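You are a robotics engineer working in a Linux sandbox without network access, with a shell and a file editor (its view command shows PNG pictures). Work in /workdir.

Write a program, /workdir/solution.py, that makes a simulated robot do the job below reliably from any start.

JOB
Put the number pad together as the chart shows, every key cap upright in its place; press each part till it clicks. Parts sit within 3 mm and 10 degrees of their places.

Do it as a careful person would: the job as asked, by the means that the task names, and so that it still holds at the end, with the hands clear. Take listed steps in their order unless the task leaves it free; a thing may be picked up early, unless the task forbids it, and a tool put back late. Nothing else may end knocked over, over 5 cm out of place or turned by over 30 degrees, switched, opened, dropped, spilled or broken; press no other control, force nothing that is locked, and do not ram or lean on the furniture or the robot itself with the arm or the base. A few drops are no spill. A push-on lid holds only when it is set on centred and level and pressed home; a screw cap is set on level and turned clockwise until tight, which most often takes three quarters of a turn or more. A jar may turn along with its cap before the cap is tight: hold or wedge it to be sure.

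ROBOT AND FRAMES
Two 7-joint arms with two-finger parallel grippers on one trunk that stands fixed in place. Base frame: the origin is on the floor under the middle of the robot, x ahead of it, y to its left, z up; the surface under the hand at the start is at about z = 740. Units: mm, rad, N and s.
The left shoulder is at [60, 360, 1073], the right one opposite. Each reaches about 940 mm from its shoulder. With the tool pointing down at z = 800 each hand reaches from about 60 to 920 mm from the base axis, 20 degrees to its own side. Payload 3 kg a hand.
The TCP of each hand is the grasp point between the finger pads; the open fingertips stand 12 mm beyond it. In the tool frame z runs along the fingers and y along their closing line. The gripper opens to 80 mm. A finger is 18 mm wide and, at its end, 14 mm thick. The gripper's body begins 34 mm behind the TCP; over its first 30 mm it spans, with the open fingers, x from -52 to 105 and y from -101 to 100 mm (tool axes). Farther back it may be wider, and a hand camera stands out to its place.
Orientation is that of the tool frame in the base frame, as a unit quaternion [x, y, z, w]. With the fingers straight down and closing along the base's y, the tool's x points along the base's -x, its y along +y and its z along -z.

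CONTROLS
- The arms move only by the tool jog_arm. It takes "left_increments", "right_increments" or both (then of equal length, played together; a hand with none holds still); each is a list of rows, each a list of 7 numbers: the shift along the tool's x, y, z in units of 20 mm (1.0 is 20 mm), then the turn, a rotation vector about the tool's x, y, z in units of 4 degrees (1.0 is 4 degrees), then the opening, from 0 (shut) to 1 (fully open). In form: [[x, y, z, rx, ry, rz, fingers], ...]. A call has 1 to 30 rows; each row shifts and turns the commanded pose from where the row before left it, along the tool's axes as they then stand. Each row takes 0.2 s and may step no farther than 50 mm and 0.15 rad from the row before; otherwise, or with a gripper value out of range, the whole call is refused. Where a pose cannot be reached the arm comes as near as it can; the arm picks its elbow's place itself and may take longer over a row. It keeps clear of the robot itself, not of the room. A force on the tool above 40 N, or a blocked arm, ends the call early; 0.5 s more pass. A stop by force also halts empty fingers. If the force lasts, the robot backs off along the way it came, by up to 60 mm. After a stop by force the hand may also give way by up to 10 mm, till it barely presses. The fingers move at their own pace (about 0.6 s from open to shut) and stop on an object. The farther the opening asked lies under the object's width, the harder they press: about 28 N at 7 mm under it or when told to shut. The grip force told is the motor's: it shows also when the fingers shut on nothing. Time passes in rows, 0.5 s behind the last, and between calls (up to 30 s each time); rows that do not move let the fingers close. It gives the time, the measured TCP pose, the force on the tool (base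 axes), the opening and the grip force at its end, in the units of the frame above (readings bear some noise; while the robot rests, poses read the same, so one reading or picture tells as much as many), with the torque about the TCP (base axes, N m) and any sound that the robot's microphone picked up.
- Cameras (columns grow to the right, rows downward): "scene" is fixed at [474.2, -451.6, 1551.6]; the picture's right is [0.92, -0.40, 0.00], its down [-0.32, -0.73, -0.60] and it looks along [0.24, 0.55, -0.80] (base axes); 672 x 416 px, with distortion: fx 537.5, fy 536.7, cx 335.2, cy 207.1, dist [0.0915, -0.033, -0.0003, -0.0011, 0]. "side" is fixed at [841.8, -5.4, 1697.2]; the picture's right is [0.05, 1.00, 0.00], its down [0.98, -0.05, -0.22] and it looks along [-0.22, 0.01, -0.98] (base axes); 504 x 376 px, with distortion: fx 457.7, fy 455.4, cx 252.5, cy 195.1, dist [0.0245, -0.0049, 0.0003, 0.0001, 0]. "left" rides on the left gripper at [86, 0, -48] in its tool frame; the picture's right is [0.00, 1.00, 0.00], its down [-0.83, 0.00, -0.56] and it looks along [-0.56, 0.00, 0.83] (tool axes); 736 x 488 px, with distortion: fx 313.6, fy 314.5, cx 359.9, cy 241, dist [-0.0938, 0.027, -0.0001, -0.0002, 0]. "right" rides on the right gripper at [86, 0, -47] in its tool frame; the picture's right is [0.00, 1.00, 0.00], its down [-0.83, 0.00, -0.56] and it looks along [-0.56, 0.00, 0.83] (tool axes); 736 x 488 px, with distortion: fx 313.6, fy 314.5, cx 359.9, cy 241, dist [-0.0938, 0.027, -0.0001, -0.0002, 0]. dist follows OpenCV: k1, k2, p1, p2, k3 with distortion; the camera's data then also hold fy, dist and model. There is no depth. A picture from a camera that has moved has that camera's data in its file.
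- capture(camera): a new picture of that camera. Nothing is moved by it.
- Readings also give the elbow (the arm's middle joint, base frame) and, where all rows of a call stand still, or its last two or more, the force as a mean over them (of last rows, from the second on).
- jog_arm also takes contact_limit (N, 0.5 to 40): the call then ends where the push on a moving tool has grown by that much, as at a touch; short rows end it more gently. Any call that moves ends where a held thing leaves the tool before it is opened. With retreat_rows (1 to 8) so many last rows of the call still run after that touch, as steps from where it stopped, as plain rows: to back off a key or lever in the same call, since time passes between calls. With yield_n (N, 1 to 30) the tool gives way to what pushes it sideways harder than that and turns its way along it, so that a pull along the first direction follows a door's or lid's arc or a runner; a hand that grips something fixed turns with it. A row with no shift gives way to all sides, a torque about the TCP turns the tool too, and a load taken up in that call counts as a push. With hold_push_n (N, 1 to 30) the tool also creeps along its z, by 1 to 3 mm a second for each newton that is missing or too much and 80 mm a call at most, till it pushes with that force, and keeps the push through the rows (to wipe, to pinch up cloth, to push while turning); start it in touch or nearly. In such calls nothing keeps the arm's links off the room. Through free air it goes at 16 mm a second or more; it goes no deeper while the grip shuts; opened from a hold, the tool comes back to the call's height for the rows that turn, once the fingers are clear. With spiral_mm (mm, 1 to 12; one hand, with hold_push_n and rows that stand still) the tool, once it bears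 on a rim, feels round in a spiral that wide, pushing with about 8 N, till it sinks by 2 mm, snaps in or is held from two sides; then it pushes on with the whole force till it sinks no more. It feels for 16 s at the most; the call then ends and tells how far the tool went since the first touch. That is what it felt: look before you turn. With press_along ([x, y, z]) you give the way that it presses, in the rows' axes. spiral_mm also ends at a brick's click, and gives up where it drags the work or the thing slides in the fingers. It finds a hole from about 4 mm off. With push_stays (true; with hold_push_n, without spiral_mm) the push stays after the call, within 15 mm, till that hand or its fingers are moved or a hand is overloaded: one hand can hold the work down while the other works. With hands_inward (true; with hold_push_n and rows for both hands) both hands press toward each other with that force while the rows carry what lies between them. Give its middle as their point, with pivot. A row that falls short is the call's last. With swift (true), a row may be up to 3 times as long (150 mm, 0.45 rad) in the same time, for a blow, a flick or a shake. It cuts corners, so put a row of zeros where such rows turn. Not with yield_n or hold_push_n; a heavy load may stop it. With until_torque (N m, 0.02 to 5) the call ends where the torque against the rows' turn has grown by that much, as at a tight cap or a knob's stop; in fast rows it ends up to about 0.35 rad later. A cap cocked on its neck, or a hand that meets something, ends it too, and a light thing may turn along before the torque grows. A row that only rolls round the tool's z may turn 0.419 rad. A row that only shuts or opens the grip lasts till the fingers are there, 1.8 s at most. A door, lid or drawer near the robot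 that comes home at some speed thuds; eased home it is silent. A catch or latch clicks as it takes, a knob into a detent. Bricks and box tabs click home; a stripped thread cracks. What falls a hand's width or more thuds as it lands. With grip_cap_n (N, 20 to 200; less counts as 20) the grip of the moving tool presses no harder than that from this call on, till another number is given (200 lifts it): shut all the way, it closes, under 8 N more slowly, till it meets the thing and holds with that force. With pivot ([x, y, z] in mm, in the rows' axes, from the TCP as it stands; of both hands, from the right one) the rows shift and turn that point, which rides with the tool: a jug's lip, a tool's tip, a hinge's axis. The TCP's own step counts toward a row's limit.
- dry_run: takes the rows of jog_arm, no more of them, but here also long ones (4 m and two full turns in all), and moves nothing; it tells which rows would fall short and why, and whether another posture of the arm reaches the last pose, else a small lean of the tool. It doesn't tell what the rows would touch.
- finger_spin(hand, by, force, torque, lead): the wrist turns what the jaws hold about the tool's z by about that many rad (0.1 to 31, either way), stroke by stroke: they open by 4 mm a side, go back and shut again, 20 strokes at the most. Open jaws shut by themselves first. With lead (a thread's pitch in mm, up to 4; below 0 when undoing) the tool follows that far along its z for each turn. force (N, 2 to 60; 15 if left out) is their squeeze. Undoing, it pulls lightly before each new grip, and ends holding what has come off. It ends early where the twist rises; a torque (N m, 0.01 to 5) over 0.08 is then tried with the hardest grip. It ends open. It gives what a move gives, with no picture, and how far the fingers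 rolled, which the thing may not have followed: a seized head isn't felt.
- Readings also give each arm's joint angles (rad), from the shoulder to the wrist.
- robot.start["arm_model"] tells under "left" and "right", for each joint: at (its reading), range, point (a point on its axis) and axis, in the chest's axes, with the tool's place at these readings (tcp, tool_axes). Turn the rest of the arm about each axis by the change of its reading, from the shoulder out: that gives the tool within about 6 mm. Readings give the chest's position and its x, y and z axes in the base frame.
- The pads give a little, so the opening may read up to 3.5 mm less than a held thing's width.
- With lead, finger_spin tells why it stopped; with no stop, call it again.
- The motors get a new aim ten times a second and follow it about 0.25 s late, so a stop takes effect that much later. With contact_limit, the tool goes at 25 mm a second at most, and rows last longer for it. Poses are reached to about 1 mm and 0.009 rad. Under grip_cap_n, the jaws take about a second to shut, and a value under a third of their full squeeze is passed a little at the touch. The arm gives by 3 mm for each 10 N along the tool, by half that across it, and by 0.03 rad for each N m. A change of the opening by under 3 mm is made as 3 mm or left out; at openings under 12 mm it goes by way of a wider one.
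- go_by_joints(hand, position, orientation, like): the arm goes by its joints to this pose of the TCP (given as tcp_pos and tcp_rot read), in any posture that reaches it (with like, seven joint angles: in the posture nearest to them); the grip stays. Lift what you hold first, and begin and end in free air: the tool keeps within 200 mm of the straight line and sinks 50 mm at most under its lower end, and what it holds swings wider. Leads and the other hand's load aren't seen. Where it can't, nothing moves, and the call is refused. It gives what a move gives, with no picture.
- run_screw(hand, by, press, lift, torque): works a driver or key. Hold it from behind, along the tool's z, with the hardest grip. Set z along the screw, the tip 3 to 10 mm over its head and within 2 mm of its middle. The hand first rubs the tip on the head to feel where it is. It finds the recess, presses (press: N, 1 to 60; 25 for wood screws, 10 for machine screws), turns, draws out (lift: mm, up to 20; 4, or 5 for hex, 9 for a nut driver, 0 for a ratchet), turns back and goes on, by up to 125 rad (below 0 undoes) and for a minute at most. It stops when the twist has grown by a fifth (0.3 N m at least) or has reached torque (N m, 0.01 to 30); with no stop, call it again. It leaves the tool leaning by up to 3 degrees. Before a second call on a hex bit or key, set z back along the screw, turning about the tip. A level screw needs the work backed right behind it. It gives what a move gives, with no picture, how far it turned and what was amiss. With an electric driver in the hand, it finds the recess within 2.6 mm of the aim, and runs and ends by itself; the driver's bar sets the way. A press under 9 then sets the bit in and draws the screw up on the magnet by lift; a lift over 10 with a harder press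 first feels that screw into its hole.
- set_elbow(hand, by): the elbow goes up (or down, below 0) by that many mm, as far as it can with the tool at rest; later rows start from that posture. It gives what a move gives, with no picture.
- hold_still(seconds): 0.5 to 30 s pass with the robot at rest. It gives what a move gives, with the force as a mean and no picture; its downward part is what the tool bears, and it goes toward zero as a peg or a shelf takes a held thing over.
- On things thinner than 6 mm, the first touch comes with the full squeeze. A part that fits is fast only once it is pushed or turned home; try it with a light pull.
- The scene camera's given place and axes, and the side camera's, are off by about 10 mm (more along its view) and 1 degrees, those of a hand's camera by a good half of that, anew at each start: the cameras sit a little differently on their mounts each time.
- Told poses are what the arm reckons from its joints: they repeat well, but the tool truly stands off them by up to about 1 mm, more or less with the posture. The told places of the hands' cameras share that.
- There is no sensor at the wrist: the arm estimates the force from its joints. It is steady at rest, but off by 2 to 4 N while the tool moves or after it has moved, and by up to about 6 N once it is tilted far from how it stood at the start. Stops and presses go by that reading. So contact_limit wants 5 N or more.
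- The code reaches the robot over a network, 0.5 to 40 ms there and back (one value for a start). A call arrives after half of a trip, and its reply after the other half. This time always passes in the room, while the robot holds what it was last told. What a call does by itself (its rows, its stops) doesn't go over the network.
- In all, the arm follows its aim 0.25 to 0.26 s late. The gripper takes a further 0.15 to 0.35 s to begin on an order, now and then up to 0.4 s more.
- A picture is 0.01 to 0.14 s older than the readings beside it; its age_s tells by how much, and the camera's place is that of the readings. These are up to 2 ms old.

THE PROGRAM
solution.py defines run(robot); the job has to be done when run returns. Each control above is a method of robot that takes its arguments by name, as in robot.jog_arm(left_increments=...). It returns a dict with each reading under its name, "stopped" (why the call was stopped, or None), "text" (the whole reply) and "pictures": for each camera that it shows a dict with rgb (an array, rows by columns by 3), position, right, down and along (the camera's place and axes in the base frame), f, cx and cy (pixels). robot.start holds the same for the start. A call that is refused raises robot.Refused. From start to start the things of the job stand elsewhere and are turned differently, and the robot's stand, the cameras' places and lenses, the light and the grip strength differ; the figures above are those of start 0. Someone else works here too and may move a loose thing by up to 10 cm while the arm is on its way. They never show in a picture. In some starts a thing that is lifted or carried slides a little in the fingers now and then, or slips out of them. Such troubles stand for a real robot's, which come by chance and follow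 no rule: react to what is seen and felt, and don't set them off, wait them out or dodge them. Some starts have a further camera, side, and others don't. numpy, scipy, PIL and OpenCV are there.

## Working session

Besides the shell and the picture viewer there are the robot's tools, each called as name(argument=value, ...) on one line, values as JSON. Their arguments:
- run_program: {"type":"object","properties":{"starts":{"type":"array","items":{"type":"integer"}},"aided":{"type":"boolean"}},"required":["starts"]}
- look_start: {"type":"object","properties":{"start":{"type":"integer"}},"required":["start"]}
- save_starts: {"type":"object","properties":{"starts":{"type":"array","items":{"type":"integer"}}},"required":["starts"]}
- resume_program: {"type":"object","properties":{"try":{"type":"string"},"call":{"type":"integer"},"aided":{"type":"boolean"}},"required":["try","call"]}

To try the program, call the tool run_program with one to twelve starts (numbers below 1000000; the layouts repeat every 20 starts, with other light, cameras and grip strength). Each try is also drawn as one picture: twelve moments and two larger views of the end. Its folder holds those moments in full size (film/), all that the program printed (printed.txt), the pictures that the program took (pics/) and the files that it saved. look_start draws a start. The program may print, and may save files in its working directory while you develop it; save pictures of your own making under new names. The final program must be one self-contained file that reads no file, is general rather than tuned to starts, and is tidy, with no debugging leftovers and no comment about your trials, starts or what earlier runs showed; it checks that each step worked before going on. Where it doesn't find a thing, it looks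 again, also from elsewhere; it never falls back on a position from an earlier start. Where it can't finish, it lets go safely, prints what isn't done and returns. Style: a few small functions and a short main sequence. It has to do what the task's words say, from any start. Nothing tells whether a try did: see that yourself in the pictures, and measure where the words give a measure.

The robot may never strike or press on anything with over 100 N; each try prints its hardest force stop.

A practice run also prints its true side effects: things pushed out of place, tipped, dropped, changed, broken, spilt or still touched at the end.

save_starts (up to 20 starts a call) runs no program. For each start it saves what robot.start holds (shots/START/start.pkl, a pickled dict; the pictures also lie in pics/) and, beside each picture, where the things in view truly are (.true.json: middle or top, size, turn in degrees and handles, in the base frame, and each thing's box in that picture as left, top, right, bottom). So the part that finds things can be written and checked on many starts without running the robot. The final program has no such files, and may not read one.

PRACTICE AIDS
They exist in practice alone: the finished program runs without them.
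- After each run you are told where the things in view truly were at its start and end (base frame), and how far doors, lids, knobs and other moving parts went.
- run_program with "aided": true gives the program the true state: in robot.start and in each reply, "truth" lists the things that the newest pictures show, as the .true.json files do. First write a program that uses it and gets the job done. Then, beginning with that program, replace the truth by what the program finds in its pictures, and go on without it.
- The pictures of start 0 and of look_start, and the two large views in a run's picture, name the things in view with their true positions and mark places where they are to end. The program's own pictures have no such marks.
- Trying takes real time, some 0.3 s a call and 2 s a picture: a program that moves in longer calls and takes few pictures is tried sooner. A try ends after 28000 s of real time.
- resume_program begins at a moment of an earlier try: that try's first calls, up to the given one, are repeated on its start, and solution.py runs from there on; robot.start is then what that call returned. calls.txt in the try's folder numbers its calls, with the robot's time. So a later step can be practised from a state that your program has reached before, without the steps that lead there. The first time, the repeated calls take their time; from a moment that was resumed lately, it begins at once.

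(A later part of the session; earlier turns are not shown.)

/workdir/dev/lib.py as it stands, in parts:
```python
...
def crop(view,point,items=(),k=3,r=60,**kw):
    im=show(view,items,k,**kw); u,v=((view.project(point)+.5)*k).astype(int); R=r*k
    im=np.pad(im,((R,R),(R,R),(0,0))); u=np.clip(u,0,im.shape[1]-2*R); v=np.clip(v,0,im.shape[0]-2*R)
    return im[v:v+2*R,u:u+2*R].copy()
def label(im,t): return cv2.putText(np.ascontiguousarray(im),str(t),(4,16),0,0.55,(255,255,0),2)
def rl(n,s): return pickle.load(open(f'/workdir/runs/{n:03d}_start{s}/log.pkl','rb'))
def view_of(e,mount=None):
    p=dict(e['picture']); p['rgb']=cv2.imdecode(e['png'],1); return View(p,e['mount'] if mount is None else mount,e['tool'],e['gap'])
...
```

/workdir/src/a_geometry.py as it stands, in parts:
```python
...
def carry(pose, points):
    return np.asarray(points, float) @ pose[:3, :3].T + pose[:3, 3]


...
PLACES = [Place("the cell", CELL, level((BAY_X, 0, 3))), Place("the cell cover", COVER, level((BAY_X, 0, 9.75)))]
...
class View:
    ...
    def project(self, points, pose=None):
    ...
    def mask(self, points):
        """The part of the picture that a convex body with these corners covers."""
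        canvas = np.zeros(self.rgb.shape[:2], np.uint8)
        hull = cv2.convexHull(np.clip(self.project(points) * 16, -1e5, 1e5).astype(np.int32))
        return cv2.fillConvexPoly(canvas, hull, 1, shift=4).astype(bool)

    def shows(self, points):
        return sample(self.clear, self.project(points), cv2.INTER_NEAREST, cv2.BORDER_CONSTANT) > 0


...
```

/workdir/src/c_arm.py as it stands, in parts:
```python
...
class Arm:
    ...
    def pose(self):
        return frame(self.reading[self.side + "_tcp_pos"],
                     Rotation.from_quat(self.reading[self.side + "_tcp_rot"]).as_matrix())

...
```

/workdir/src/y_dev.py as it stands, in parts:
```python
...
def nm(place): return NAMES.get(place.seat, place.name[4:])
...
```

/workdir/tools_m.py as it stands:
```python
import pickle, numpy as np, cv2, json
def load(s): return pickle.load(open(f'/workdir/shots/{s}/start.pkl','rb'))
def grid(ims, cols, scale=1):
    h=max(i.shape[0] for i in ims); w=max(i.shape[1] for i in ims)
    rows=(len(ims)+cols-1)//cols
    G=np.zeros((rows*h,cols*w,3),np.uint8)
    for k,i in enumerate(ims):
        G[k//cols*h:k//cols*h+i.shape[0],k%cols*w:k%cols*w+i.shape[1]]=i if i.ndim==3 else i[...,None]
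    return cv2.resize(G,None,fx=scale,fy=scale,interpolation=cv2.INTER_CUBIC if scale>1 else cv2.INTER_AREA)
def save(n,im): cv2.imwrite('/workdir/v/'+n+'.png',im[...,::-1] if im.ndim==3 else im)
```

View /workdir/v/a.png

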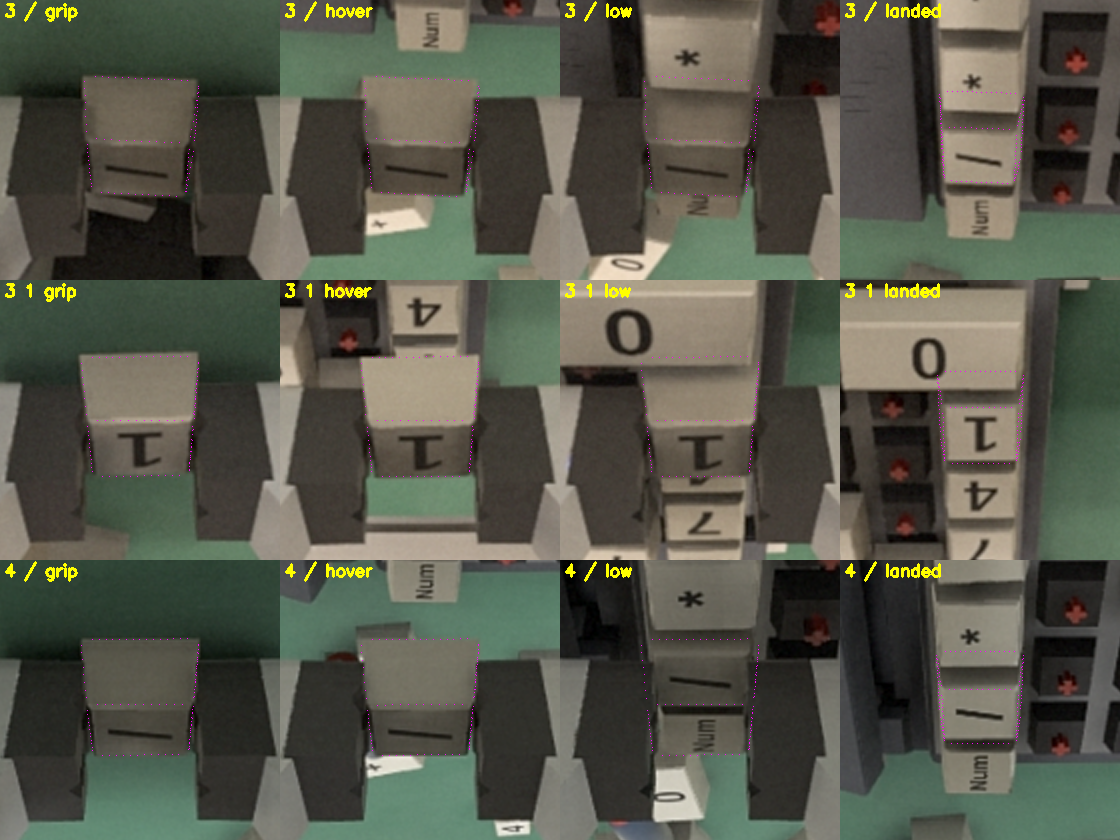

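View /workdir/v/b.png

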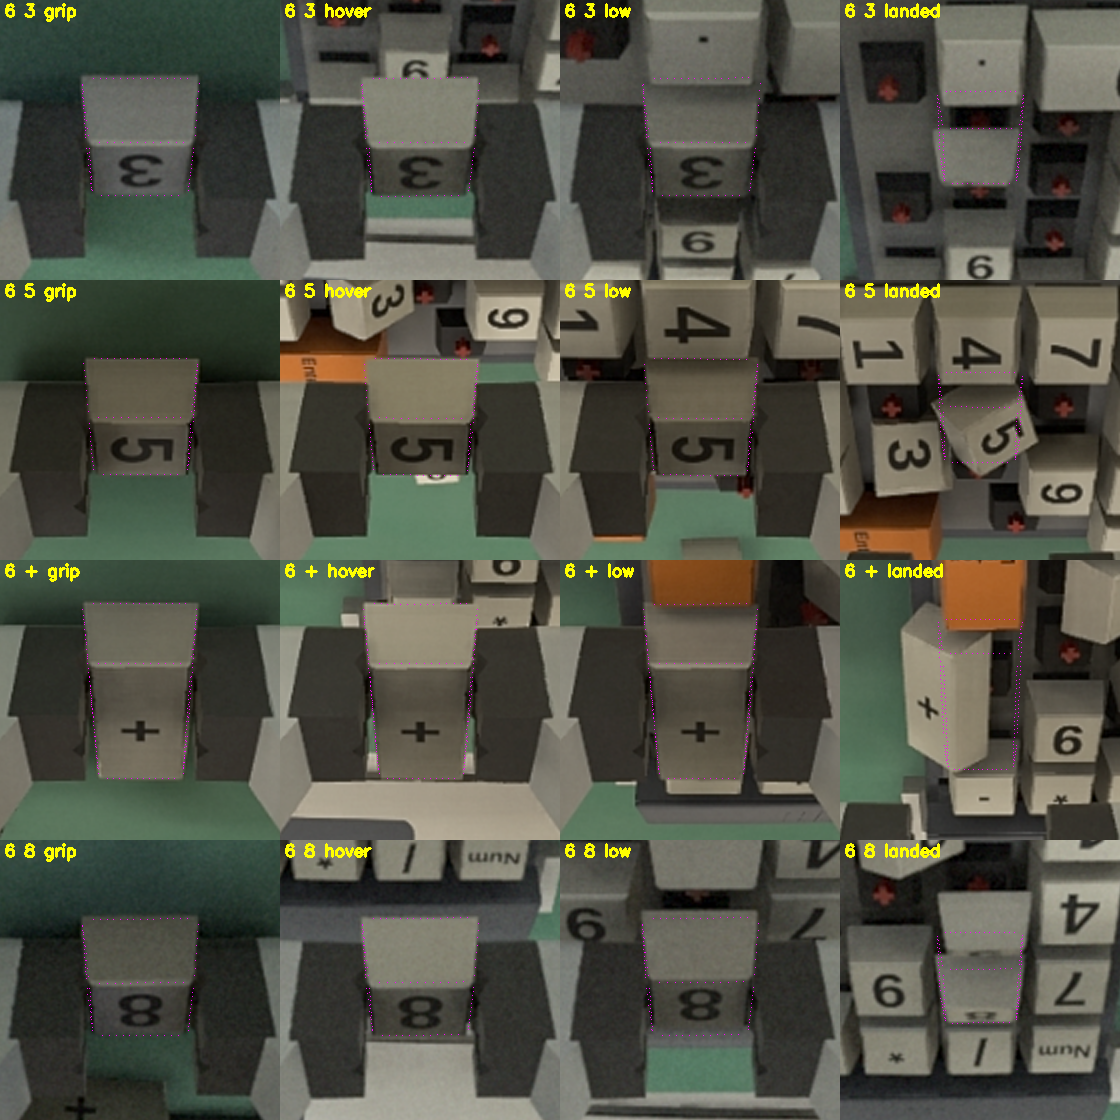

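```bash
cd /workdir && cat > dev/tr.sh <<'EOF'
#!/bin/bash
# usage: tr.sh run start 'name' [lines]
grep -A${4:-40} -F "plan $3 " /workdir/runs/$(printf %03d $1)_start$2/trace.txt | sed 's/the force on the tool changed.*/FORCE/; s/; the commanded pose is now the measured one//; s/stopped in row/row/; s/(\(left\|right\) hand)://; s/  */ /g' | grep -v '# picture' | cut -c1-170
EOF
chmod +x dev/tr.sh; dev/tr.sh 17 6 3 42 | tail -30; dev/tr.sh 17 6 + 42 | tail -30;  grep 'pad shift' runs/017_start6/trace.txt | tr '\n' ' '
```

```text
 . r [729.9, -157.4, 763.6] [16. -0. -0.] err F [-0.4, 0.9, 2.5] gap 16.5 17.3 t 672.6 
 . r [729.9, -157.4, 763.6] [16. -0. -0.] err F [-0.4, 0.8, 2.4] gap 16.5 17.5 t 673.5 
grip [-0.5 0.01 0. 0. 0. ] 1.0 gap 16.5
 . r [728.7, -157.0, 807.5] [16. -0. -0.] err [-1.3 -0. -0.9] F [-0.3, -1.3, 0.3] gap 16.5 17.8 t 674.4 
 . r [713.3, -4.3, 830.3] [ 1. -0. -0.] err [0.4 0.2 0.7] F [-0.6, -2.3, 1.8] gap 16.5 18.0 t 676.3 
 . r [713.3, -4.4, 830.3] [ 1. -0. -0.] err F [-0.7, -2.2, 1.9] gap 16.5 17.6 t 677.2 
hover [-0.05 0.01 0. 0. 0. ] 0.93 gap 16.5
 stem 6 [-1.49 0.33] 0.52
 stem 2 [-1.34 0.47] 0.52
 stem 3 [-1.36 0.55] 1.0
 stem Ent [-1.48 0.39] 0.47
pad shift [-1.4 0.41]
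 . r [711.3, -4.0, 800.0] [ 0. -0. -0.] err [-0.2 0.1 0.2] F [0.1, -0.2, 1.9] gap 16.5 18.1 t 678.8 
 . r [711.2, -3.8, 792.6] [-0. -0. -0.] err [-0.3 0.3 -0.2] F [-0.6, 1.7, 0.6] gap 16.5 17.9 t 680.5 
 . r [712.2, -4.5, 791.8] [ 0. 0. -0.] err [ 0.7 -0.4 -0.1] F [0.1, 1.0, 0.6] gap 16.5 18.0 t 681.8 
 . r [711.1, -3.8, 790.8] [ 0. 0. -0.] err [-0.4 0.3 -0.3] F [1.2, 0.3, 1.1] gap 16.5 17.9 t 683.1 
 . r [711.6, -3.8, 790.3] [ 0. -1. -1.] err [0.1 0.3 0.1] F [1.0, 0.4, 0.4] gap 16.5 18.0 t 684.4 
 . r [711.6, -3.8, 790.4] [ 0. -1. -1.] err F [1.0, 0.4, 0.5] gap 16.5 18.1 t 685.4 
low [ 1.54 -0.01 -0. -0. 0. ] 0.52 gap 16.5
EVENT 3 low check it slid in the fingers
 . r [711.2, -3.8, 787.6] [ 0. -1. -1.] err [-0.3 0.3 5.8] F [0.5, -2.1, 0.1] gap 16.5 17.7 t 687.1 row 6 FORCE
down [-0.27 0.17 1.8 -0.04 0.64]
 . r [712.0, -4.3, 787.6] [ 0. -1. -1.] err F [0.9, -1.3, 0.8] gap 21.5 0.0 t 689.0 
 . r [711.7, -4.6, 807.0] [ 0. -1. -1.] err [ 0.5 -0.8 -1.3] F [0.3, 1.7, 1.5] gap 21.5 0.1 t 690.0 
 . r [712.1, -3.7, 830.2] [ 0. -0. -0.] err [0.6 0.4 0.6] F [0.3, -0.1, 0.5] gap 21.5 0.1 t 690.9 
 . r [712.0, -3.6, 830.1] [ 0. -0. -0.] err F [0.3, -0.1, 0.6] gap 21.5 0.1 t 691.8 
landed [ 0.88 -0.97 0. 0. 0. ] 0.67 clicks 0
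 . r [716.2, 8.0, 815.7] [ 0. 8. -8.] err [-0.5 -0. 0.3] F [-1.5, -0.2, 0.9] gap 0.0 23.4 t 693.3 
 . r [716.7, 8.0, 806.7] [ 0. 8. -8.] err [ 0. -0. 0.3] F [-0.6, -0.9, 0.6] gap 0.0 22.9 t 694.6 
 . r [717.3, 8.2, 798.6] [ 0. 8. -7.] err [ 0.6 0.2 23.2] F [-0.2, -1.2, 4.4] gap 0.0 22.7 t 697.2 row 10 FORCE
 . l [777.7, 161.0, 764.7] [21. 0. -0.] err F [0.2, -1.7, -0.4] gap 16.5 17.9 t 838.1 
grip [-0.16 0.11 0. 0. 0. ] 1.0 gap 16.5
 . l [777.5, 161.0, 809.7] [21. 0. -0.] err [-0. -0.3 1. ] F [-0.1, -0.7, -1.4] gap 16.5 18.1 t 839.1 
 . l [730.6, -24.3, 830.1] [0. 0. 0.] err [ 0.1 -0.3 -0.6] F [-0.2, -1.0, -2.1] gap 16.5 17.8 t 841.0 
 . l [730.8, -24.2, 830.3] [0. 0. 0.] err F [-0.2, -1.1, -2.0] gap 16.5 18.2 t 841.9 
hover [-0.09 -0.11 0. 0. 0. ] 0.42 gap 16.5
 stem 6 [-2.33 -0.36] 0.47
 stem + [-2.4 -0.33] 1.0
pad shift [-2.39 -0.35]
 . l [728.5, -24.3, 800.9] [-0. 0. -0.] err [ 0.4 0. -0. ] F [-0.5, 0.6, -1.6] gap 16.5 17.9 t 843.3 
 . l [727.9, -23.9, 794.4] [ 0. 0. -0.] err [-0.2 0.4 0.5] F [-0.7, -1.2, -0.4] gap 16.5 18.0 t 845.0 
 . l [727.9, -24.2, 793.4] [-0. 0. 0.] err [-0.2 0.1 0.4] F [0.0, -1.9, 1.5] gap 16.5 18.1 t 846.3 
 . l [728.0, -24.9, 792.6] [ 0. 0. -0.] err [-0.1 -0.6 0.4] F [0.2, -2.4, 1.7] gap 16.5 17.8 t 847.6 
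 . l [728.8, -25.3, 791.6] [-0. 0. -0.] err [ 0.7 -1. 0.3] F [1.0, -3.8, 3.1] gap 16.5 17.7 t 849.0 
 . l [728.4, -24.3, 791.7] [ 0. -0. 0.] err [0.3 0. 1.3] F [1.8, -4.6, 5.4] gap 16.5 17.4 t 850.3 
 . l [728.5, -24.1, 791.7] [ 0. -0. 0.] err F [2.0, -4.3, 5.4] gap 16.5 17.7 t 851.2 
low [ 0.46 0.01 -0. 0. 0. ] 1.0 gap 16.5
 . l [729.1, -25.1, 787.9] [ 0. -0. 0.] err [ 1. -0.8 5. ] F [2.3, -4.1, 8.3] gap 16.2 17.6 t 853.3 
down [ 0.92 -0.84 0.97 0.14 0.37]
 . l [729.7, -26.8, 791.2] [-0. -0. 0.] err F [1.9, -3.0, 1.0] gap 21.0 0.0 t 856.3 
 . l [727.6, -22.8, 807.2] [0. 0. 0.] err [-0.5 1.5 -1.4] F [-0.2, -0.2, -2.8] gap 21.5 0.0 t 857.4 
 . l [728.4, -24.7, 831.1] [ 0. 0. -0.] err [ 0.3 -0.4 0.4] F [0.5, -0.5, -3.1] gap 21.5 0.1 t 858.3 
 . l [728.4, -24.7, 831.0] [ 0. 0. -0.] err F [0.4, -0.5, -3.1] gap 21.5 0.0 t 859.3 
landed [ 2.76 1.56 0. -0. 0. ] 0.58 clicks 0
 . l [744.4, -35.5, 816.1] [ 0. -8. -8.] err [-0. 0.8 0.4] F [-1.5, 1.0, -0.9] gap 0.0 22.9 t 860.8 
 . l [744.0, -37.2, 806.1] [-0. -8. -8.] err [-0.4 -0.9 -0.6] F [-1.3, -0.2, -0.2] gap 0.0 22.8 t 862.1 
 . l [744.4, -37.4, 797.7] [-0. -8. -8.] err [-0. -1.1 22. ] F [-1.2, -1.0, 1.1] gap 0.0 22.8 t 865.0 row 12 FORCE
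press 9 [-0.01 -1.08 -0.05] 0
 . l [744.6, -37.5, 797.3] [-0. -8. -8.] err [ 0.2 -1.2 21.6] F [-1.2, -0.7, 3.8] gap 0.0 22.8 t 867.6 row 10 FORCE
press 18 [ 0.19 -1.18 -0.45] 0
pad shift [-0.18 -0.21] pad shift [-3.44 -0.35] pad shift [-3.05 -0.54] pad shift [-2.63 -0.6 ] pad shift [-1.54 -0.81] pad shift [-1.55  0.7 ] pad shift [-1.82  0.54] pad shift [-1.58  0.52] pad shift [-1.36  0.37] pad shift [-1.41  0.07] pad shift [-1.39  0.47] pad shift [-1.4   0.41] pad shift [-1.25  0.19] pad shift [-1.08 -0.03] pad shift [-2.39 -0.35] pad shift [-1.3  -0.82] pad shift [-2.67 -1.13] 
```

```bash
cd /workdir/dev && cat > t2.py <<'EOF'
from lib import *
def patch(v, solid, pose):
    c=solid.corners[4:]*[0.95,0.8,1]; c=np.vstack([c, solid.corners[4:]*[1.0,0.8,0.8]])
    return v.mask(carry(pose,c))&(v.clear>0)
def hp(v):
    g=np.log(cv2.GaussianBlur(v.rgb[...,0],(0,0),1)+5); return g
for s in (3,4,5,6,7):
    L=rl(17,s); ref=None
    for i,e in enumerate(L):
        if e['tag']=='grip' and 'place' in e:
            pl=[p for p in PLACES if nm(p)==e['place']][0]
            if not pl.seat: ref=None; continue
            v=view_of(e); m=v.mask(carry(e['seen'],pl.solid.corners[4:]*[0.85,0.8,1])); ys,xs=np.nonzero(m); box=(ys.min(),ys.max()+1,xs.min(),xs.max()+1)
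            ref=hp(v)[box[0]:box[1],box[2]:box[3]]; g0=e['gap']
        elif e['tag'] in('hover','low') and 'place' in e and ref is not None:
            v=view_of(e); R=25
            sc=cv2.matchTemplate(hp(v)[box[0]-R:box[1]+R,box[2]-R:box[3]+R],ref,cv2.TM_CCOEFF_NORMED)
            y,x=np.unravel_index(sc.argmax(),sc.shape)
            if (x,y)!=(R,R) or sc.max()<0.9 or abs(e['gap']-g0)>0.15: print(s,i,e['place'],e['tag'],x-R,y-R,round(float(sc.max()),2),round(float(sc[R,R]),2),g0,e['gap'])
EOF
python t2.py; cd /workdir; for r in 005 006 007 008 009 010 011; do echo "== $r"; head -c 900 runs/${r}_start0/printed.txt; done
```

```text
3 51 - hover -1 0 0.88 0.85 16.5 16.5
3 52 - low -1 0 0.92 0.9 16.5 16.5
3 61 * hover -1 0 0.88 0.88 16.5 16.5
3 62 * low 0 0 0.89 0.89 16.5 16.5
3 91 . hover 0 1 0.91 0.89 16.5 16.5
3 116 + hover -1 0 0.85 0.85 16.5 16.5
4 58 - hover -2 -1 0.84 0.74 16.3 16.3
4 59 - low -4 -25 0.56 -0.23 16.3 0.0
4 68 * hover 0 0 0.89 0.89 16.3 16.3
4 74 / low 2 -25 0.78 -0.23 16.3 13.8
4 118 . hover 1 0 0.87 0.84 16.6 16.6
4 119 . low 3 -25 0.86 0.77 16.6 16.6
4 133 Ent hover 0 1 0.87 0.84 35.7 35.7
4 134 Ent low 0 1 0.87 0.86 35.7 35.5
4 152 6 hover -18 -25 0.45 0.17 16.6 0.0
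5 35 - hover -1 0 0.93 0.91 16.6 16.6
5 36 - low -1 0 0.94 0.92 16.6 16.6
5 45 * hover 0 0 0.79 0.79 16.4 16.4
5 46 * low 0 0 0.84 0.84 16.4 16.4
5 50 / hover 1 0 0.85 0.84 16.4 16.4
5 51 / low 0 0 0.89 0.89 16.4 16.4
5 65 4 hover 7 -20 0.38 -0.21 16.6 0.0
5 98 . hover 1 -25 0.84 0.77 16.7 16.7
5 99 . low 0 0 0.85 0.85 16.7 16.7
5 113 Ent hover 0 1 0.91 0.9 35.6 35.6
5 123 + hover -1 0 0.81 0.8 16.7 16.7
5 138 2 hover 1 19 0.6 0.03 16.6 0.0
5 141 2 hover 1 21 0.53 -0.03 16.4 0.0
6 58 - hover -1 0 0.88 0.85 16.2 16.2
6 59 - low -3 -1 0.82 0.74 16.2 16.2
6 69 * low 0 -1 0.91 0.88 16.5 16.5
6 73 / hover 0 0 0.88 0.88 16.5 16.5
6 98 . hover 3 -25 0.85 0.66 16.5 16.5
6 99 . low 0 -6 0.87 0.49 16.5 16.0
6 113 Ent hover 0 1 0.89 0.89 35.5 35.5
6 119 5 low 0 0 0.89 0.89 16.2 16.2
6 129 8 low 0 -4 0.98 0.4 16.5 16.2
6 138 2 hover 1 17 0.5 0.12 16.5 0.0
7 35 - hover -1 0 0.8 0.78 16.5 16.5
7 36 - low -1 0 0.9 0.89 16.5 16.5
7 45 * hover 0 0 0.86 0.86 16.5 16.5
7 46 * low 0 -1 0.86 0.86 16.5 16.5
7 50 / hover 0 0 0.89 0.89 16.5 16.5
7 75 . hover 2 -25 0.88 0.75 16.8 16.8
7 76 . low 0 0 0.9 0.9 16.8 16.8
7 100 + hover 1 0 0.85 0.85 16.8 16.8
== 005
left go [650.  60. 790.] g 0 err [ 0.3 -0.3 -0.7] [ 0.   -0.11  0.  ] F [-0.4, 0.0, -0.6] gap 0.0 21.4 t 3.1  []
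left go [650.  60. 768.] g 0 err [ 0.5 -0.8  0.2] [-0.11 -0.23  0.  ] F [-0.2, -0.1, 0.6] gap 0.0 21.7 t 3.8  []
left go [650.  60. 767.] g 0 err [ 0.1 -0.5 -0.4] [-0.11 -0.11  0.  ] F [0.5, -0.6, 0.3] gap 0.0 21.3 t 5.0  []
left go [650.  60. 766.] g 0 err [ 0.1 -0.5 -0.2] [-0.11 -0.11  0.  ] F [-0.3, -1.4, 0.2] gap 0.0 22.0 t 6.1  []
left go [650.  60. 765.] g 0 err [ 0.1 -0.8 -0.3] [-0.11 -0.11  0.  ] F [0.3, 0.0, 1.7] gap 0.0 22.1 t 7.2  []
left go [650.  60. 764.] g 0 err [ 0.  -0.8 -0.1] [-0.11 -0.11  0.  ] F [-0.7, 0.3, 0.2] gap 0.0 22.1 t 8.3  []
left go [650.  60. 763.] g 0 err [ 0.1 -0.7 -0.3] [-0.11 -0.11  0.  ] F [0.3, 0.2, 0.6] gap 0.0 21.8 t 9.4  []
left go [650.  60. 762.] g 0 err [-0.1 -0.8  0.1] [ 0.   -0.11  0.  ] F [-1.0, -1.1, 0.6] gap 0.0 21.9 t 10.6  []
l== 006
--- 9 step
left go [727.7 112.5 800. ] g 24.0 err [0.5 0.3 1.2] [-0.    0.11 -0.08] F [-1.2, 0.9, 0.1] gap 23.8 0.1 t 2.9  []
left go [727.7 112.5 763. ] g 24.0 err [-0.2  0.4  0.3] [-0.11 -0.   -0.08] F [0.4, -1.0, 0.4] gap 23.8 0.0 t 4.1  []
left go [727.7 112.5 763. ] g 21.0 err [-0.2  0.4  0.4] [-0.11 -0.   -0.08] F [0.4, -1.1, 0.4] gap 20.8 0.0 t 5.2  []
left go [727.7 112.5 763. ] g 18.0 err [-0.2  0.4  0.4] [-0.11 -0.   -0.08] F [0.4, -1.1, 0.4] gap 17.8 0.0 t 6.8  []
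left go [727.7 112.5 763. ] g 15.0 err [0.2 0.5 1.4] [-0.11 -0.   -0.08] F [-0.9, 0.3, 2.9] gap 16.4 17.9 t 7.9  []
left go [727.7 112.5 763. ] g 12.0 err [0.2 0.5 1.4] [-0.11 -0.   -0.08] F [-1.3, 0.6, 3.9] gap 16.4 17.6 t 9.0  []
left go [727.7 112.5 763. ] g 9.0 err [0.3 0.5 1.4] [-0.11 -0.   -0.08] F [-0.7, 0.4, 4.0] gap 16.4 17.3 t 10.2  []
left go [727.7 112.5 790. ] g 9.0 err [-0.3  0.4  0.5] [-0.11 -0.   -0.0== 007
--- 9
left go [727.7 112.5 800. ] g 24.0 err [0.6 0.  0.8] [-0.12  0.23  0.03] F [-1.4, 0.8, 0.4] gap 24.0 0.1 t 3.0  []
left go [727.7 112.5 763. ] g 24.0 err [-0.4  0.1  0.5] [-0.12  0.23  0.03] F [1.3, -1.0, 0.6] gap 24.0 0.1 t 4.1  []
left go [727.7 112.5 763. ] g 0 err [-0.4  0.1  0.6] [-0.12  0.11  0.03] F [1.2, -1.0, 0.5] gap 16.6 16.1 t 6.2  []
left go [727.7 112.5 805. ] g 0 err [-0.3  0.   0.5] [-0.12  0.23  0.03] F [0.4, -0.6, -0.4] gap 16.6 16.8 t 7.5  []
left go [748.4  32.2 805. ] g 0 err [-0.37  0.23  0.2 ] [ 0.    0.   -0.11] F [0.6, 0.4, -0.5] gap 16.6 16.7 t 8.8  []
left go [748.4  32.2 793. ] g 0 err [-0.17  0.03  1.1 ] [ 0.   -0.11  0.  ] F [0.8, 0.3, 0.4] gap 16.6 16.7 t 9.7  []
   TRUTH {'name': 'key cap', 'centre': [749.0, 33.0, 786.0], 'size': [18.0, 18.0, 10.0], 'yaw': -90.0, 'tilt': 0, 'foot_top_z': [780.0, 791.0]}
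left go [748.4  32.2 792. ] g 0 err [-0.07  0.2== 008
--- 9.5 (0, 0) 0
left go [728. 113. 810.] g 24.0 err [0.7 0.1 0.5] [0.   0.23 0.11] F [-1.5, 0.8, 0.2] gap 24.0 0.1 t 3.0  []
left go [727.7 112.5 800. ] g 24.0 err [0.4 0.2 0. ] [-0.12  0.23  0.15] F [0.3, -0.3, 0.2] gap 24.0 0.0 t 3.7  []
left go [727.7 112.5 762.5] g 24.0 err [ 0.  -0.4 -0.3] [-0.12  0.23  0.15] F [-0.8, 0.6, 0.0] gap 24.0 0.0 t 4.8  []
left go [727.7 112.5 762.5] g 0 err [0.4 0.3 0.5] [-0.12  0.23  0.15] F [-1.4, 0.7, 2.1] gap 16.8 16.7 t 6.9  []
left go [727.7 112.5 810. ] g 0 err [ 0.7 -0.2  0. ] [-0.12  0.23  0.15] F [0.1, 0.7, -1.2] gap 16.8 16.6 t 8.3  []
left go [748.4  32.2 810. ] g 0 err [0.33 0.53 0.6 ] [-0.23 -0.11  0.11] F [0.3, 2.2, -0.8] gap 16.8 16.6 t 9.4  []
left go [748.4  32.2 794.3] g 0 err [ 0.53 -0.17  0.1 ] [-0.23 -0.11  0.11] F [0.5, -0.4, 0.2] gap 16.8 16.6 t 10.3  []
   TRUTH {'name': 'key cap', 'centre': [749.0, 32.0, 787.0], 'size': [18.0, == 009
--- 9.5 (0, 0) 0
left go [728. 113. 810.] g 24.0 err [0.2 0.  0.5] [0.   0.34 0.11] F [-1.5, 0.9, 0.1] gap 24.0 0.1 t 3.0  []
left go [727.7 112.5 800. ] g 24.0 err [0.5 0.4 0.1] [-0.12  0.34  0.15] F [0.1, -0.6, 0.8] gap 24.0 0.0 t 3.7  []
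left go [727.7 112.5 762.5] g 24.0 err [0.3 0.  0.2] [-0.12  0.34  0.15] F [-1.5, -0.3, 0.2] gap 24.0 0.1 t 4.8  []
left go [727.7 112.5 762.5] g 0 err [1.1 0.4 1.9] [-0.11 -0.    0.15] F [-0.8, -0.7, 3.0] gap 16.4 16.8 t 7.0  []
left go [727.7 112.5 810. ] g 0 err [ 0.3  0.3 -0.2] [-0.12  0.11  0.15] F [0.2, 1.1, -0.9] gap 16.4 16.6 t 8.3  []
left go [748.4  32.2 810. ] g 0 err [ 0.23 -0.37  0.6 ] [0.   0.11 0.11] F [0.2, 0.6, -0.4] gap 16.4 16.4 t 9.5  []
left go [748.4  32.2 795. ] g 0 err [ 0.03 -0.27  0.3 ] [0.   0.11 0.11] F [0.3, -0.7, 0.2] gap 16.4 16.5 t 10.4  []
   TRUTH {'name': 'key cap', 'centre': [748.0, 32.0, 787.0], 'size': [18.0, 18.0== 010
left go [727.7 112.5 800. ] g 24.0 err [-0.1 -0.2  0.6] [0.23 0.   0.03] F [-1.1, -1.1, -0.8] gap 24.0 0.1 t 3.1  []
left go [727.7 112.5 762. ] g 24.0 err [-0.1 -0.1  0.2] [0.11 0.12 0.03] F [-0.5, -1.3, 0.3] gap 24.0 0.0 t 4.2  []
left go [727.7 112.5 762. ] g 0 err [ 0.3 -0.2  1.6] [0.11 0.   0.03] F [0.1, 1.6, 2.9] gap 16.6 18.0 t 6.3  []
left go [727.7 112.5 810. ] g 0 err [-0.3 -0.3  0.7] [0.11 0.   0.03] F [0.3, -0.8, -0.3] gap 16.6 18.3 t 7.6  []
left go [691.2  22.6 810. ] g 0 err [0.38 0.86 0.  ] [0.23 0.11 0.34] F [1.2, 0.0, -0.9] gap 16.6 18.2 t 9.0  []
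left go [691.2  22.6 790. ] g 0 err [0.08 0.16 0.8 ] [0.11 0.   0.23] F [-1.8, 0.2, -0.2] gap 16.6 18.2 t 9.7  []
left go [691.2  22.6 783. ] g 0 err [0.28 0.06 1.2 ] [0.11 0.   0.23] F [-0.1, 0.0, 2.6] gap 16.6 18.3 t 11.8  []
PROBE (0, 0) [1.000e-01 2.000e-01 7.908e+02] [3.000e-01 1.000e-01 7.842e+02] [-0.1, 0.0, 2.6] 16.6 F== 011
--- (0, 1)
left go [728. 113. 810.] g 24.0 err [0.2 0.  0.5] [0.   0.34 0.11] F [-1.5, 0.9, 0.1] gap 24.0 0.1 t 3.0  []
left go [727.7 112.5 800. ] g 24.0 err [0.6 0.4 0.1] [-0.12  0.34  0.15] F [0.0, -0.8, 0.8] gap 24.0 0.0 t 3.7  []
left go [727.7 112.5 762.5] g 24.0 err [ 0.4  0.1 -0.3] [-0.12  0.34  0.15] F [-0.5, 0.2, 1.1] gap 24.0 0.1 t 4.8  []
left go [727.7 112.5 762.5] g 0 err [0.7 0.4 0.4] [-0.12  0.34  0.15] F [-0.6, -0.5, 0.0] gap 16.9 17.0 t 7.0  []
left go [727.7 112.5 815. ] g 0 err [ 0.9  0.1 -0.1] [-0.12  0.23  0.15] F [-0.6, 1.2, -1.1] gap 16.9 16.7 t 8.3  []
left go [748.4  33.2 815. ] g 0 err [0.63 0.63 0.3 ] [-0.11  0.11  0.11] F [0.2, 2.5, -0.4] gap 16.9 16.2 t 9.4  []
left go [748.4  33.2 791. ] g 0 err [ 0.53 -0.37 -0.2 ] [0.   0.11 0.11] F [1.3, -0.9, 0.9] gap 16.9 16.6 t 10.3  []
left go [748.4  33.2 785. ] g 0 err [ 0.23 -0.27  1.1 ] [-0.11  0.23  0.11] F [-0.5
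```

```bash
cd /workdir && dev/tr.sh 17 6 . 36 | tail -22; echo; dev/tr.sh 17 6 8 36 | tail -22; echo; dev/tr.sh 17 4 Ent 36 | tail -22;  grep -v TRUTH runs/011_start0/printed.txt | cut -c1-150 | sed -n 8,30p
```

```text
grip [-0.01 -0.51 0. 0. 0. ] 0.92 gap 16.5
 . r [696.9, -170.9, 808.7] [72. -0. -0.] err [-0.6 -0.7 0.3] F [-0.8, -0.4, -0.3] gap 16.5 17.1 t 596.1 
 . r [692.7, -5.9, 828.8] [90. 0. -0.] err [ 0.7 0.1 -0.7] F [-0.4, 0.1, 0.7] gap 16.5 17.3 t 597.8 
 . r [692.9, -6.1, 828.9] [90. 0. -0.] err F [-0.4, 0.0, 0.7] gap 16.5 17.1 t 598.7 
hover [-0.01 0.06 0. 0. 0. ] 0.92 gap 16.5
 stem 3 [-1.44 -0.06] 0.52
 stem Ent [-1.43 0.12] 0.47
 stem . [-1.42 -0.03] 1.0
pad shift [-1.41 0.07]
 . r [691.0, -5.8, 800.2] [90. -0. -0.] err [0.4 0.1 0.5] F [0.1, -2.6, 0.9] gap 16.5 17.5 t 600.1 
 . r [690.9, -5.9, 792.3] [90. -0. -1.] err [ 0.3 0. -0.4] F [0.4, -0.3, 2.6] gap 16.5 17.2 t 601.8 
 . r [689.9, -5.3, 792.3] [90. -0. -0.] err [-0.7 0.6 0.5] F [0.4, -0.2, 1.8] gap 16.5 16.8 t 603.1 
 . r [691.0, -6.4, 791.1] [90. 0. -0.] err [ 0.4 -0.5 0.1] F [-0.7, -0.5, 0.9] gap 16.0 15.9 t 604.4 
 . r [690.9, -5.7, 789.6] [90. -0. -0.] err [ 0.3 0.2 -0.5] F [-0.6, 0.3, 2.3] gap 16.0 15.9 t 605.8 
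 . r [689.7, -6.3, 789.5] [90. -0. -0.] err [-0.9 -0.4 0.3] F [-0.5, -1.5, 1.9] gap 16.0 15.6 t 607.1 
 . r [689.7, -6.3, 789.4] [90. -0. -0.] err F [-0.5, -1.5, 1.9] gap 16.0 15.7 t 608.0 
low [ 0. -0.11 0. 0. 0. ] 0.64 gap 16.0
 . r [690.7, -6.3, 787.3] [90. -0. -0.] err [ 0.1 -0.4 5.6] F [0.1, -0.6, 2.8] gap 16.0 15.3 t 610.0 row 7 FORCE
down [ 0.1 -0.33 1.6 0.13 0.13]
 . r [690.5, -6.3, 787.2] [90. -0. -0.] err F [0.3, -0.3, 1.6] gap 21.0 0.1 t 611.7 
 . r [690.5, -6.1, 807.8] [90. -0. -0.] err [-0.2 0.2 -0.5] F [2.2, -1.4, 1.2] gap 21.0 0.0 t 612.6 
 . r [690.1, -5.8, 829.6] [90. 0. -0.] err [-0.5 0.1 0.1] F [0.8, 0.3, 3.1] gap 21.0 0.0 t 613.5 

 . r [731.1, -100.2, 763.9] [95. -0. -0.] err F [1.5, 1.9, 3.5] gap 16.5 17.8 t 898.9 
grip [-0.72 0. 0. -0. 0. ] 0.85 gap 16.5
 . r [731.0, -100.2, 807.4] [95. -0. 0.] err [-0.6 0.1 -0.9] F [1.1, -0.2, 0.2] gap 16.5 17.4 t 900.0 
 . r [750.3, 15.0, 831.0] [0. 0. 0.] err [0.2 0.5 1.1] F [0.2, -0.3, 1.4] gap 16.5 18.3 t 904.3 
 . r [750.2, 15.0, 830.8] [0. 0. 0.] err F [0.1, -0.3, 1.5] gap 16.5 18.0 t 905.2 
hover [-0.09 0.01 0. 0. 0. ] 0.96 gap 16.5
 stem 8 [-1.24 -0.73] 1.0
pad shift [-1.3 -0.82]
 . r [749.1, 13.5, 808.4] [-0. 0. 0.] err [ 0.3 -0.2 0.3] F [0.5, -1.2, -0.1] gap 16.2 16.8 t 906.6 
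 . r [748.9, 13.6, 801.2] [0. 0. 0.] err [ 0.1 -0.1 0.1] F [-0.6, -0.8, 0.4] gap 16.2 17.0 t 908.3 
 . r [748.6, 13.7, 799.8] [ 0. -0. -0.] err [-0.2 0. -0.4] F [0.7, -1.1, 0.0] gap 16.2 17.0 t 909.6 
 . r [748.6, 13.6, 799.8] [ 0. -0. -0.] err F [0.7, -1.1, 0.0] gap 16.2 16.9 t 910.5 
low [-1.85 -0.13 0. -0. 0. ] 0.66 gap 16.2
EVENT 8 low check it slid in the fingers
 . r [749.1, 14.1, 794.1] [ 0. -0. -0.] err [ 0.3 0.4 12. ] F [1.4, -0.1, 2.5] gap 16.2 16.8 t 913.1 row 10 FORCE
down [0.37 0.35 8. 0.31 0.37]
 . r [749.0, 14.3, 793.3] [ 0. -0. -0.] err F [-1.0, 1.0, 1.1] gap 21.2 0.3 t 914.6 
 . r [748.5, 13.8, 806.9] [ 0. -0. -0.] err [-0.6 -0.3 -1.4] F [0.2, 0.7, 1.1] gap 21.2 0.0 t 915.5 
 . r [748.7, 14.2, 831.1] [-0. 0. -0.] err [-0.1 0.5 1.2] F [-0.3, 0.5, 1.2] gap 21.2 0.1 t 916.5 
 . r [748.6, 14.0, 830.7] [-0. 0. -0.] err F [-0.3, 0.5, 1.2] gap 21.2 0.0 t 917.4 
landed [-0.1 0.18 0. 0. 0. ] 0.59 clicks 0
 . r [755.3, 25.7, 815.3] [-0. 8. -8.] err [ 0.4 -0.1 -0.1] F [-1.0, 1.3, 0.3] gap 0.8 0.0 t 919.0 

 . r [673.3, -102.6, 763.4] [96. 0. 0.] err F [-1.9, -0.6, -0.2] gap 35.7 18.0 t 759.8 
grip [-0.02 -0.1 0. 0. 0. ] 0.96 gap 35.7
 . r [672.8, -102.7, 807.4] [96. 0. 0.] err [-0.5 0.3 -1. ] F [-0.3, -1.8, -1.2] gap 35.7 18.5 t 760.8 
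 . r [702.8, -24.7, 830.4] [90. 0. 0.] err [1.3 0. 1. ] F [-1.5, -1.5, -1.7] gap 35.7 18.7 t 762.1 
 . r [702.7, -25.0, 830.4] [90. 0. 0.] err F [-1.3, -1.5, -1.8] gap 35.7 18.6 t 763.1 
hover [-0.02 -0.1 -0. -0. 0. ] 1.0 gap 35.7
 stem Ent [ 0.16 -0.17] 1.0
pad shift [ 0.22 -0.14]
 . r [701.2, -24.4, 799.4] [90. 0. 0.] err [-0.5 0.5 -0.2] F [-0.9, -0.2, -0.5] gap 35.5 17.9 t 764.7 
 . r [702.4, -24.7, 792.3] [90. 0. 0.] err [ 0.7 0.2 -0.3] F [-1.9, -0.2, -0.7] gap 35.5 18.1 t 766.4 
 . r [701.2, -24.8, 792.4] [90. 0. 0.] err [-0.5 0.1 0.7] F [-1.3, -0.4, -0.7] gap 35.5 18.5 t 767.7 
 . r [702.3, -25.2, 791.1] [90. 0. 0.] err [ 0.6 -0.3 0.3] F [-0.9, -0.1, -1.5] gap 35.5 18.1 t 769.1 
 . r [701.3, -24.9, 789.1] [90. 0. 0.] err [-0.4 -0. -0.9] F [-2.0, -0.4, -1.0] gap 35.5 18.1 t 770.4 
 . r [702.0, -25.1, 789.9] [90. -0. 0.] err [ 0.3 -0.2 0.8] F [-1.1, -0.1, -1.0] gap 35.5 18.1 t 771.7 
 . r [702.0, -25.1, 789.9] [90. -0. 0.] err F [-1.2, 0.1, -1.1] gap 35.5 18.3 t 772.6 
low [-0.02 -0.1 0. -0. 0. ] 0.96 gap 35.5
 . r [701.7, -25.4, 785.3] [90. -0. 0.] err [ 0. -0.5 3.7] F [-1.5, -1.7, 0.0] gap 35.5 18.0 t 774.7 row 7 FORCE
down [ 0.1 -0.51 -0.3 -0.14 0.38]
 . r [701.7, -25.3, 785.3] [90. -0. 0.] err F [-1.3, -1.8, -0.5] gap 40.6 0.0 t 776.4 
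 . r [701.1, -24.1, 808.5] [90. -0. 0.] err [-0.6 1.3 0.2] F [-1.6, -1.1, -1.9] gap 40.6 0.1 t 777.3 
 . r [702.6, -25.4, 830.1] [90. 0. 0.] err [ 0.9 -0.5 0.7] F [-1.5, -0.7, -1.4] gap 40.6 0.0 t 778.3 
 . r [702.1, -25.5, 829.0] [90. 0. 0.] err F [-2.1, -0.9, -1.3] gap 40.6 0.0 t 779.2 
left go [748.4  33.2 791. ] g 0 err [ 0.53 -0.37 -0.2 ] [0.   0.11 0.11] F [1.3, -0.9, 0.9] gap 16.9 16.6 t 10.3  []
left go [748.4  33.2 785. ] g 0 err [ 0.23 -0.27  1.1 ] [-0.11  0.23  0.11] F [-0.5, -0.8, 4.6] gap 16.9 16.2 t 12.2  []
left go [748.4  33.2 785. ] g 21.6 err [ 0.13 -0.57  1.  ] [-0.23  0.11  0.  ] F [-2.4, 0.8, 3.5] gap 21.9 0.2 t 13.6  []
left go [748.4  33.2 810. ] g 21.6 err [-0.47  0.03 -0.6 ] [-0.11  0.11  0.11] F [0.5, -0.3, -1.3] gap 21.9 0.1 t 14.4  []
left go [748.4  33.2 810. ] g 0 err [-0.37  0.03 -0.6 ] [-0.11  0.11  0.11] F [0.6, -0.4, -1.8] gap 0.0 0.0 t 16.2  []
left go [748.4  33.2 797. ] g 0 err [ 0.23 -0.67  0.7 ] [-0.23  0.11  0.11] F [0.2, -0.4, 0.2] gap 0.0 0.1 t 16.9  []
left go [748.6  33.2 795.5] g 0 err [-0.12  0.03 -0.5 ] [-0.11  0.11  0.11] F [1.0, -0.8, 1.1] gap 0.0 0.0 t 18.2  []
left go [748.9  33.2 794. ] g 0 err [ 0.43 -0.47  0.4 ] [-0.11  0.11  0.11] F [-1.5, 0.2, 0.5] gap 0.0 0.1 t 19.6  ['heard: snap']
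left go [749.1  33.2 792.5] g 0 err [ 0.38 -0.17  1.9 ] [-0.23  0.23  0.11] F [-3.7, -1.3, 3.6] gap 0.0 0.1 t 20.9  []
left go [749.4  33.2 791. ] g 0 err [ 0.13 -0.17  3.4 ] [-0.23  0.11  0.11] F [-4.1, 0.2, 5.3] gap 0.0 0.1 t 22.2  []
left go [749.6  33.2 789.5] g 0 err [-0.02 -0.17  4.8 ] [-0.23  0.23  0.11] F [-6.5, -0.3, 8.8] gap 0.0 0.1 t 23.5  []
left go [749.9  33.2 788. ] g 0 err [-0.17 -0.27  6.3 ] [-0.23  0.34  0.11] F [-9.9, 1.4, 11.6] gap 0.0 0.1 t 24.8  []
left go [750.1  33.2 786.5] g 0 err [-0.32 -0.27  7.8 ] [-0.23  0.34  0.11] F [-11.7, 2.3, 15.4] gap 0.0 0.0 t 26.1  []
left go [750.4  33.2 785. ] g 0 err [-0.47 -0.57  9.  ] [-0.23  0.34  0.11] F [-12.6, 2.9, 17.2] gap 0.0 0.1 t 27.5  []
left go [750.6  33.2 783.5] g 0 err [-0.62 -0.67 10.5 ] [-0.23  0.34  0.11] F [-14.4, 3.8, 20.6] gap 0.0 0.0 t 28.8  []
left go [750.9  33.2 782. ] g 0 err [-0.77 -0.67 12.  ] [-0.23  0.34  0.11] F [-15.3, 4.2, 22.5] gap 0.0 0.0 t 30.1  []
left go [751.1  33.2 780.5] g 0 err [-0.92 -0.67 13.4 ] [-0.23  0.34  0.11] F [-17.1, 5.3, 26.0] gap 0.0 0.0 t 31.4  []
left go [751.4  33.2 779. ] g 0 err [-0.97 -0.77 14.9 ] [-0.23  0.34  0.11] F [-18.0, 5.6, 27.8] gap 0.0 0.1 t 32.8  []
left go [748.4  33.2 810. ] g 0 err [ 0.93  0.23 -0.7 ] [-0.11  0.23  0.11] F [-0.8, -0.6, 0.5] gap 0.0 0.1 t 33.7  []
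left go [748.4  33.2 810. ] g 24.0 err [ 0.93  0.03 -0.4 ] [-0.11  0.23  0.11] F [-0.9, -1.1, 0.3] gap 24.0 0.1 t 34.8  []
--- (0, 1)
left go [673. 110. 810.] g 24.0 err [ 0.8  0.4 -0.3] [-0.23  0.    0.11] F [2.4, -0.7, 1.2] gap 24.0 0.1 t 36.1  []
left go [672.7 109.5 800. ] g 24.0 err [0.9 0.  0.3] [-0.1   0.13 -0.14] F [0.0, 0.1, 1.1] gap 24.0 0.0 t 37.1  []
```

```bash
cd /workdir/dev && cat > t3.py <<'EOF'
from lib import *
def best_views(L,p,lo,hi,n):
    c=[]
    for i in range(lo,min(hi,len(L))):
        v=view_of(L[i]); u=v.project(np.array(p,float))
        if 50<u[0]<690 and 50<u[1]<440 and v.shows([p])[0]: c.append((np.linalg.norm(v.pose[:3,3]-p),i))
    return [i for _,i in sorted(c)[:n]]
ims=[]
for s,p,lo,hi in ((6,(667,-73,755),139,170),(4,(746,-197,758),153,180),(5,(681,88,758),66,95),(4,(792,127,757),26,52),(6,(795,5,763),26,55)):
    L=rl(17,s)
    for i in best_views(L,p,lo,hi,12)[::3]:
        v=view_of(L[i]); ims.append(label(crop(v,np.array(p,float),k=2,r=70,tint=False),f"{s} #{i}"))
    while len(ims)%4: ims.append(ims[-1]*0)
save('a',grid(ims,4,0.85))
EOF
python t3.py
```

```text
(no output)
```

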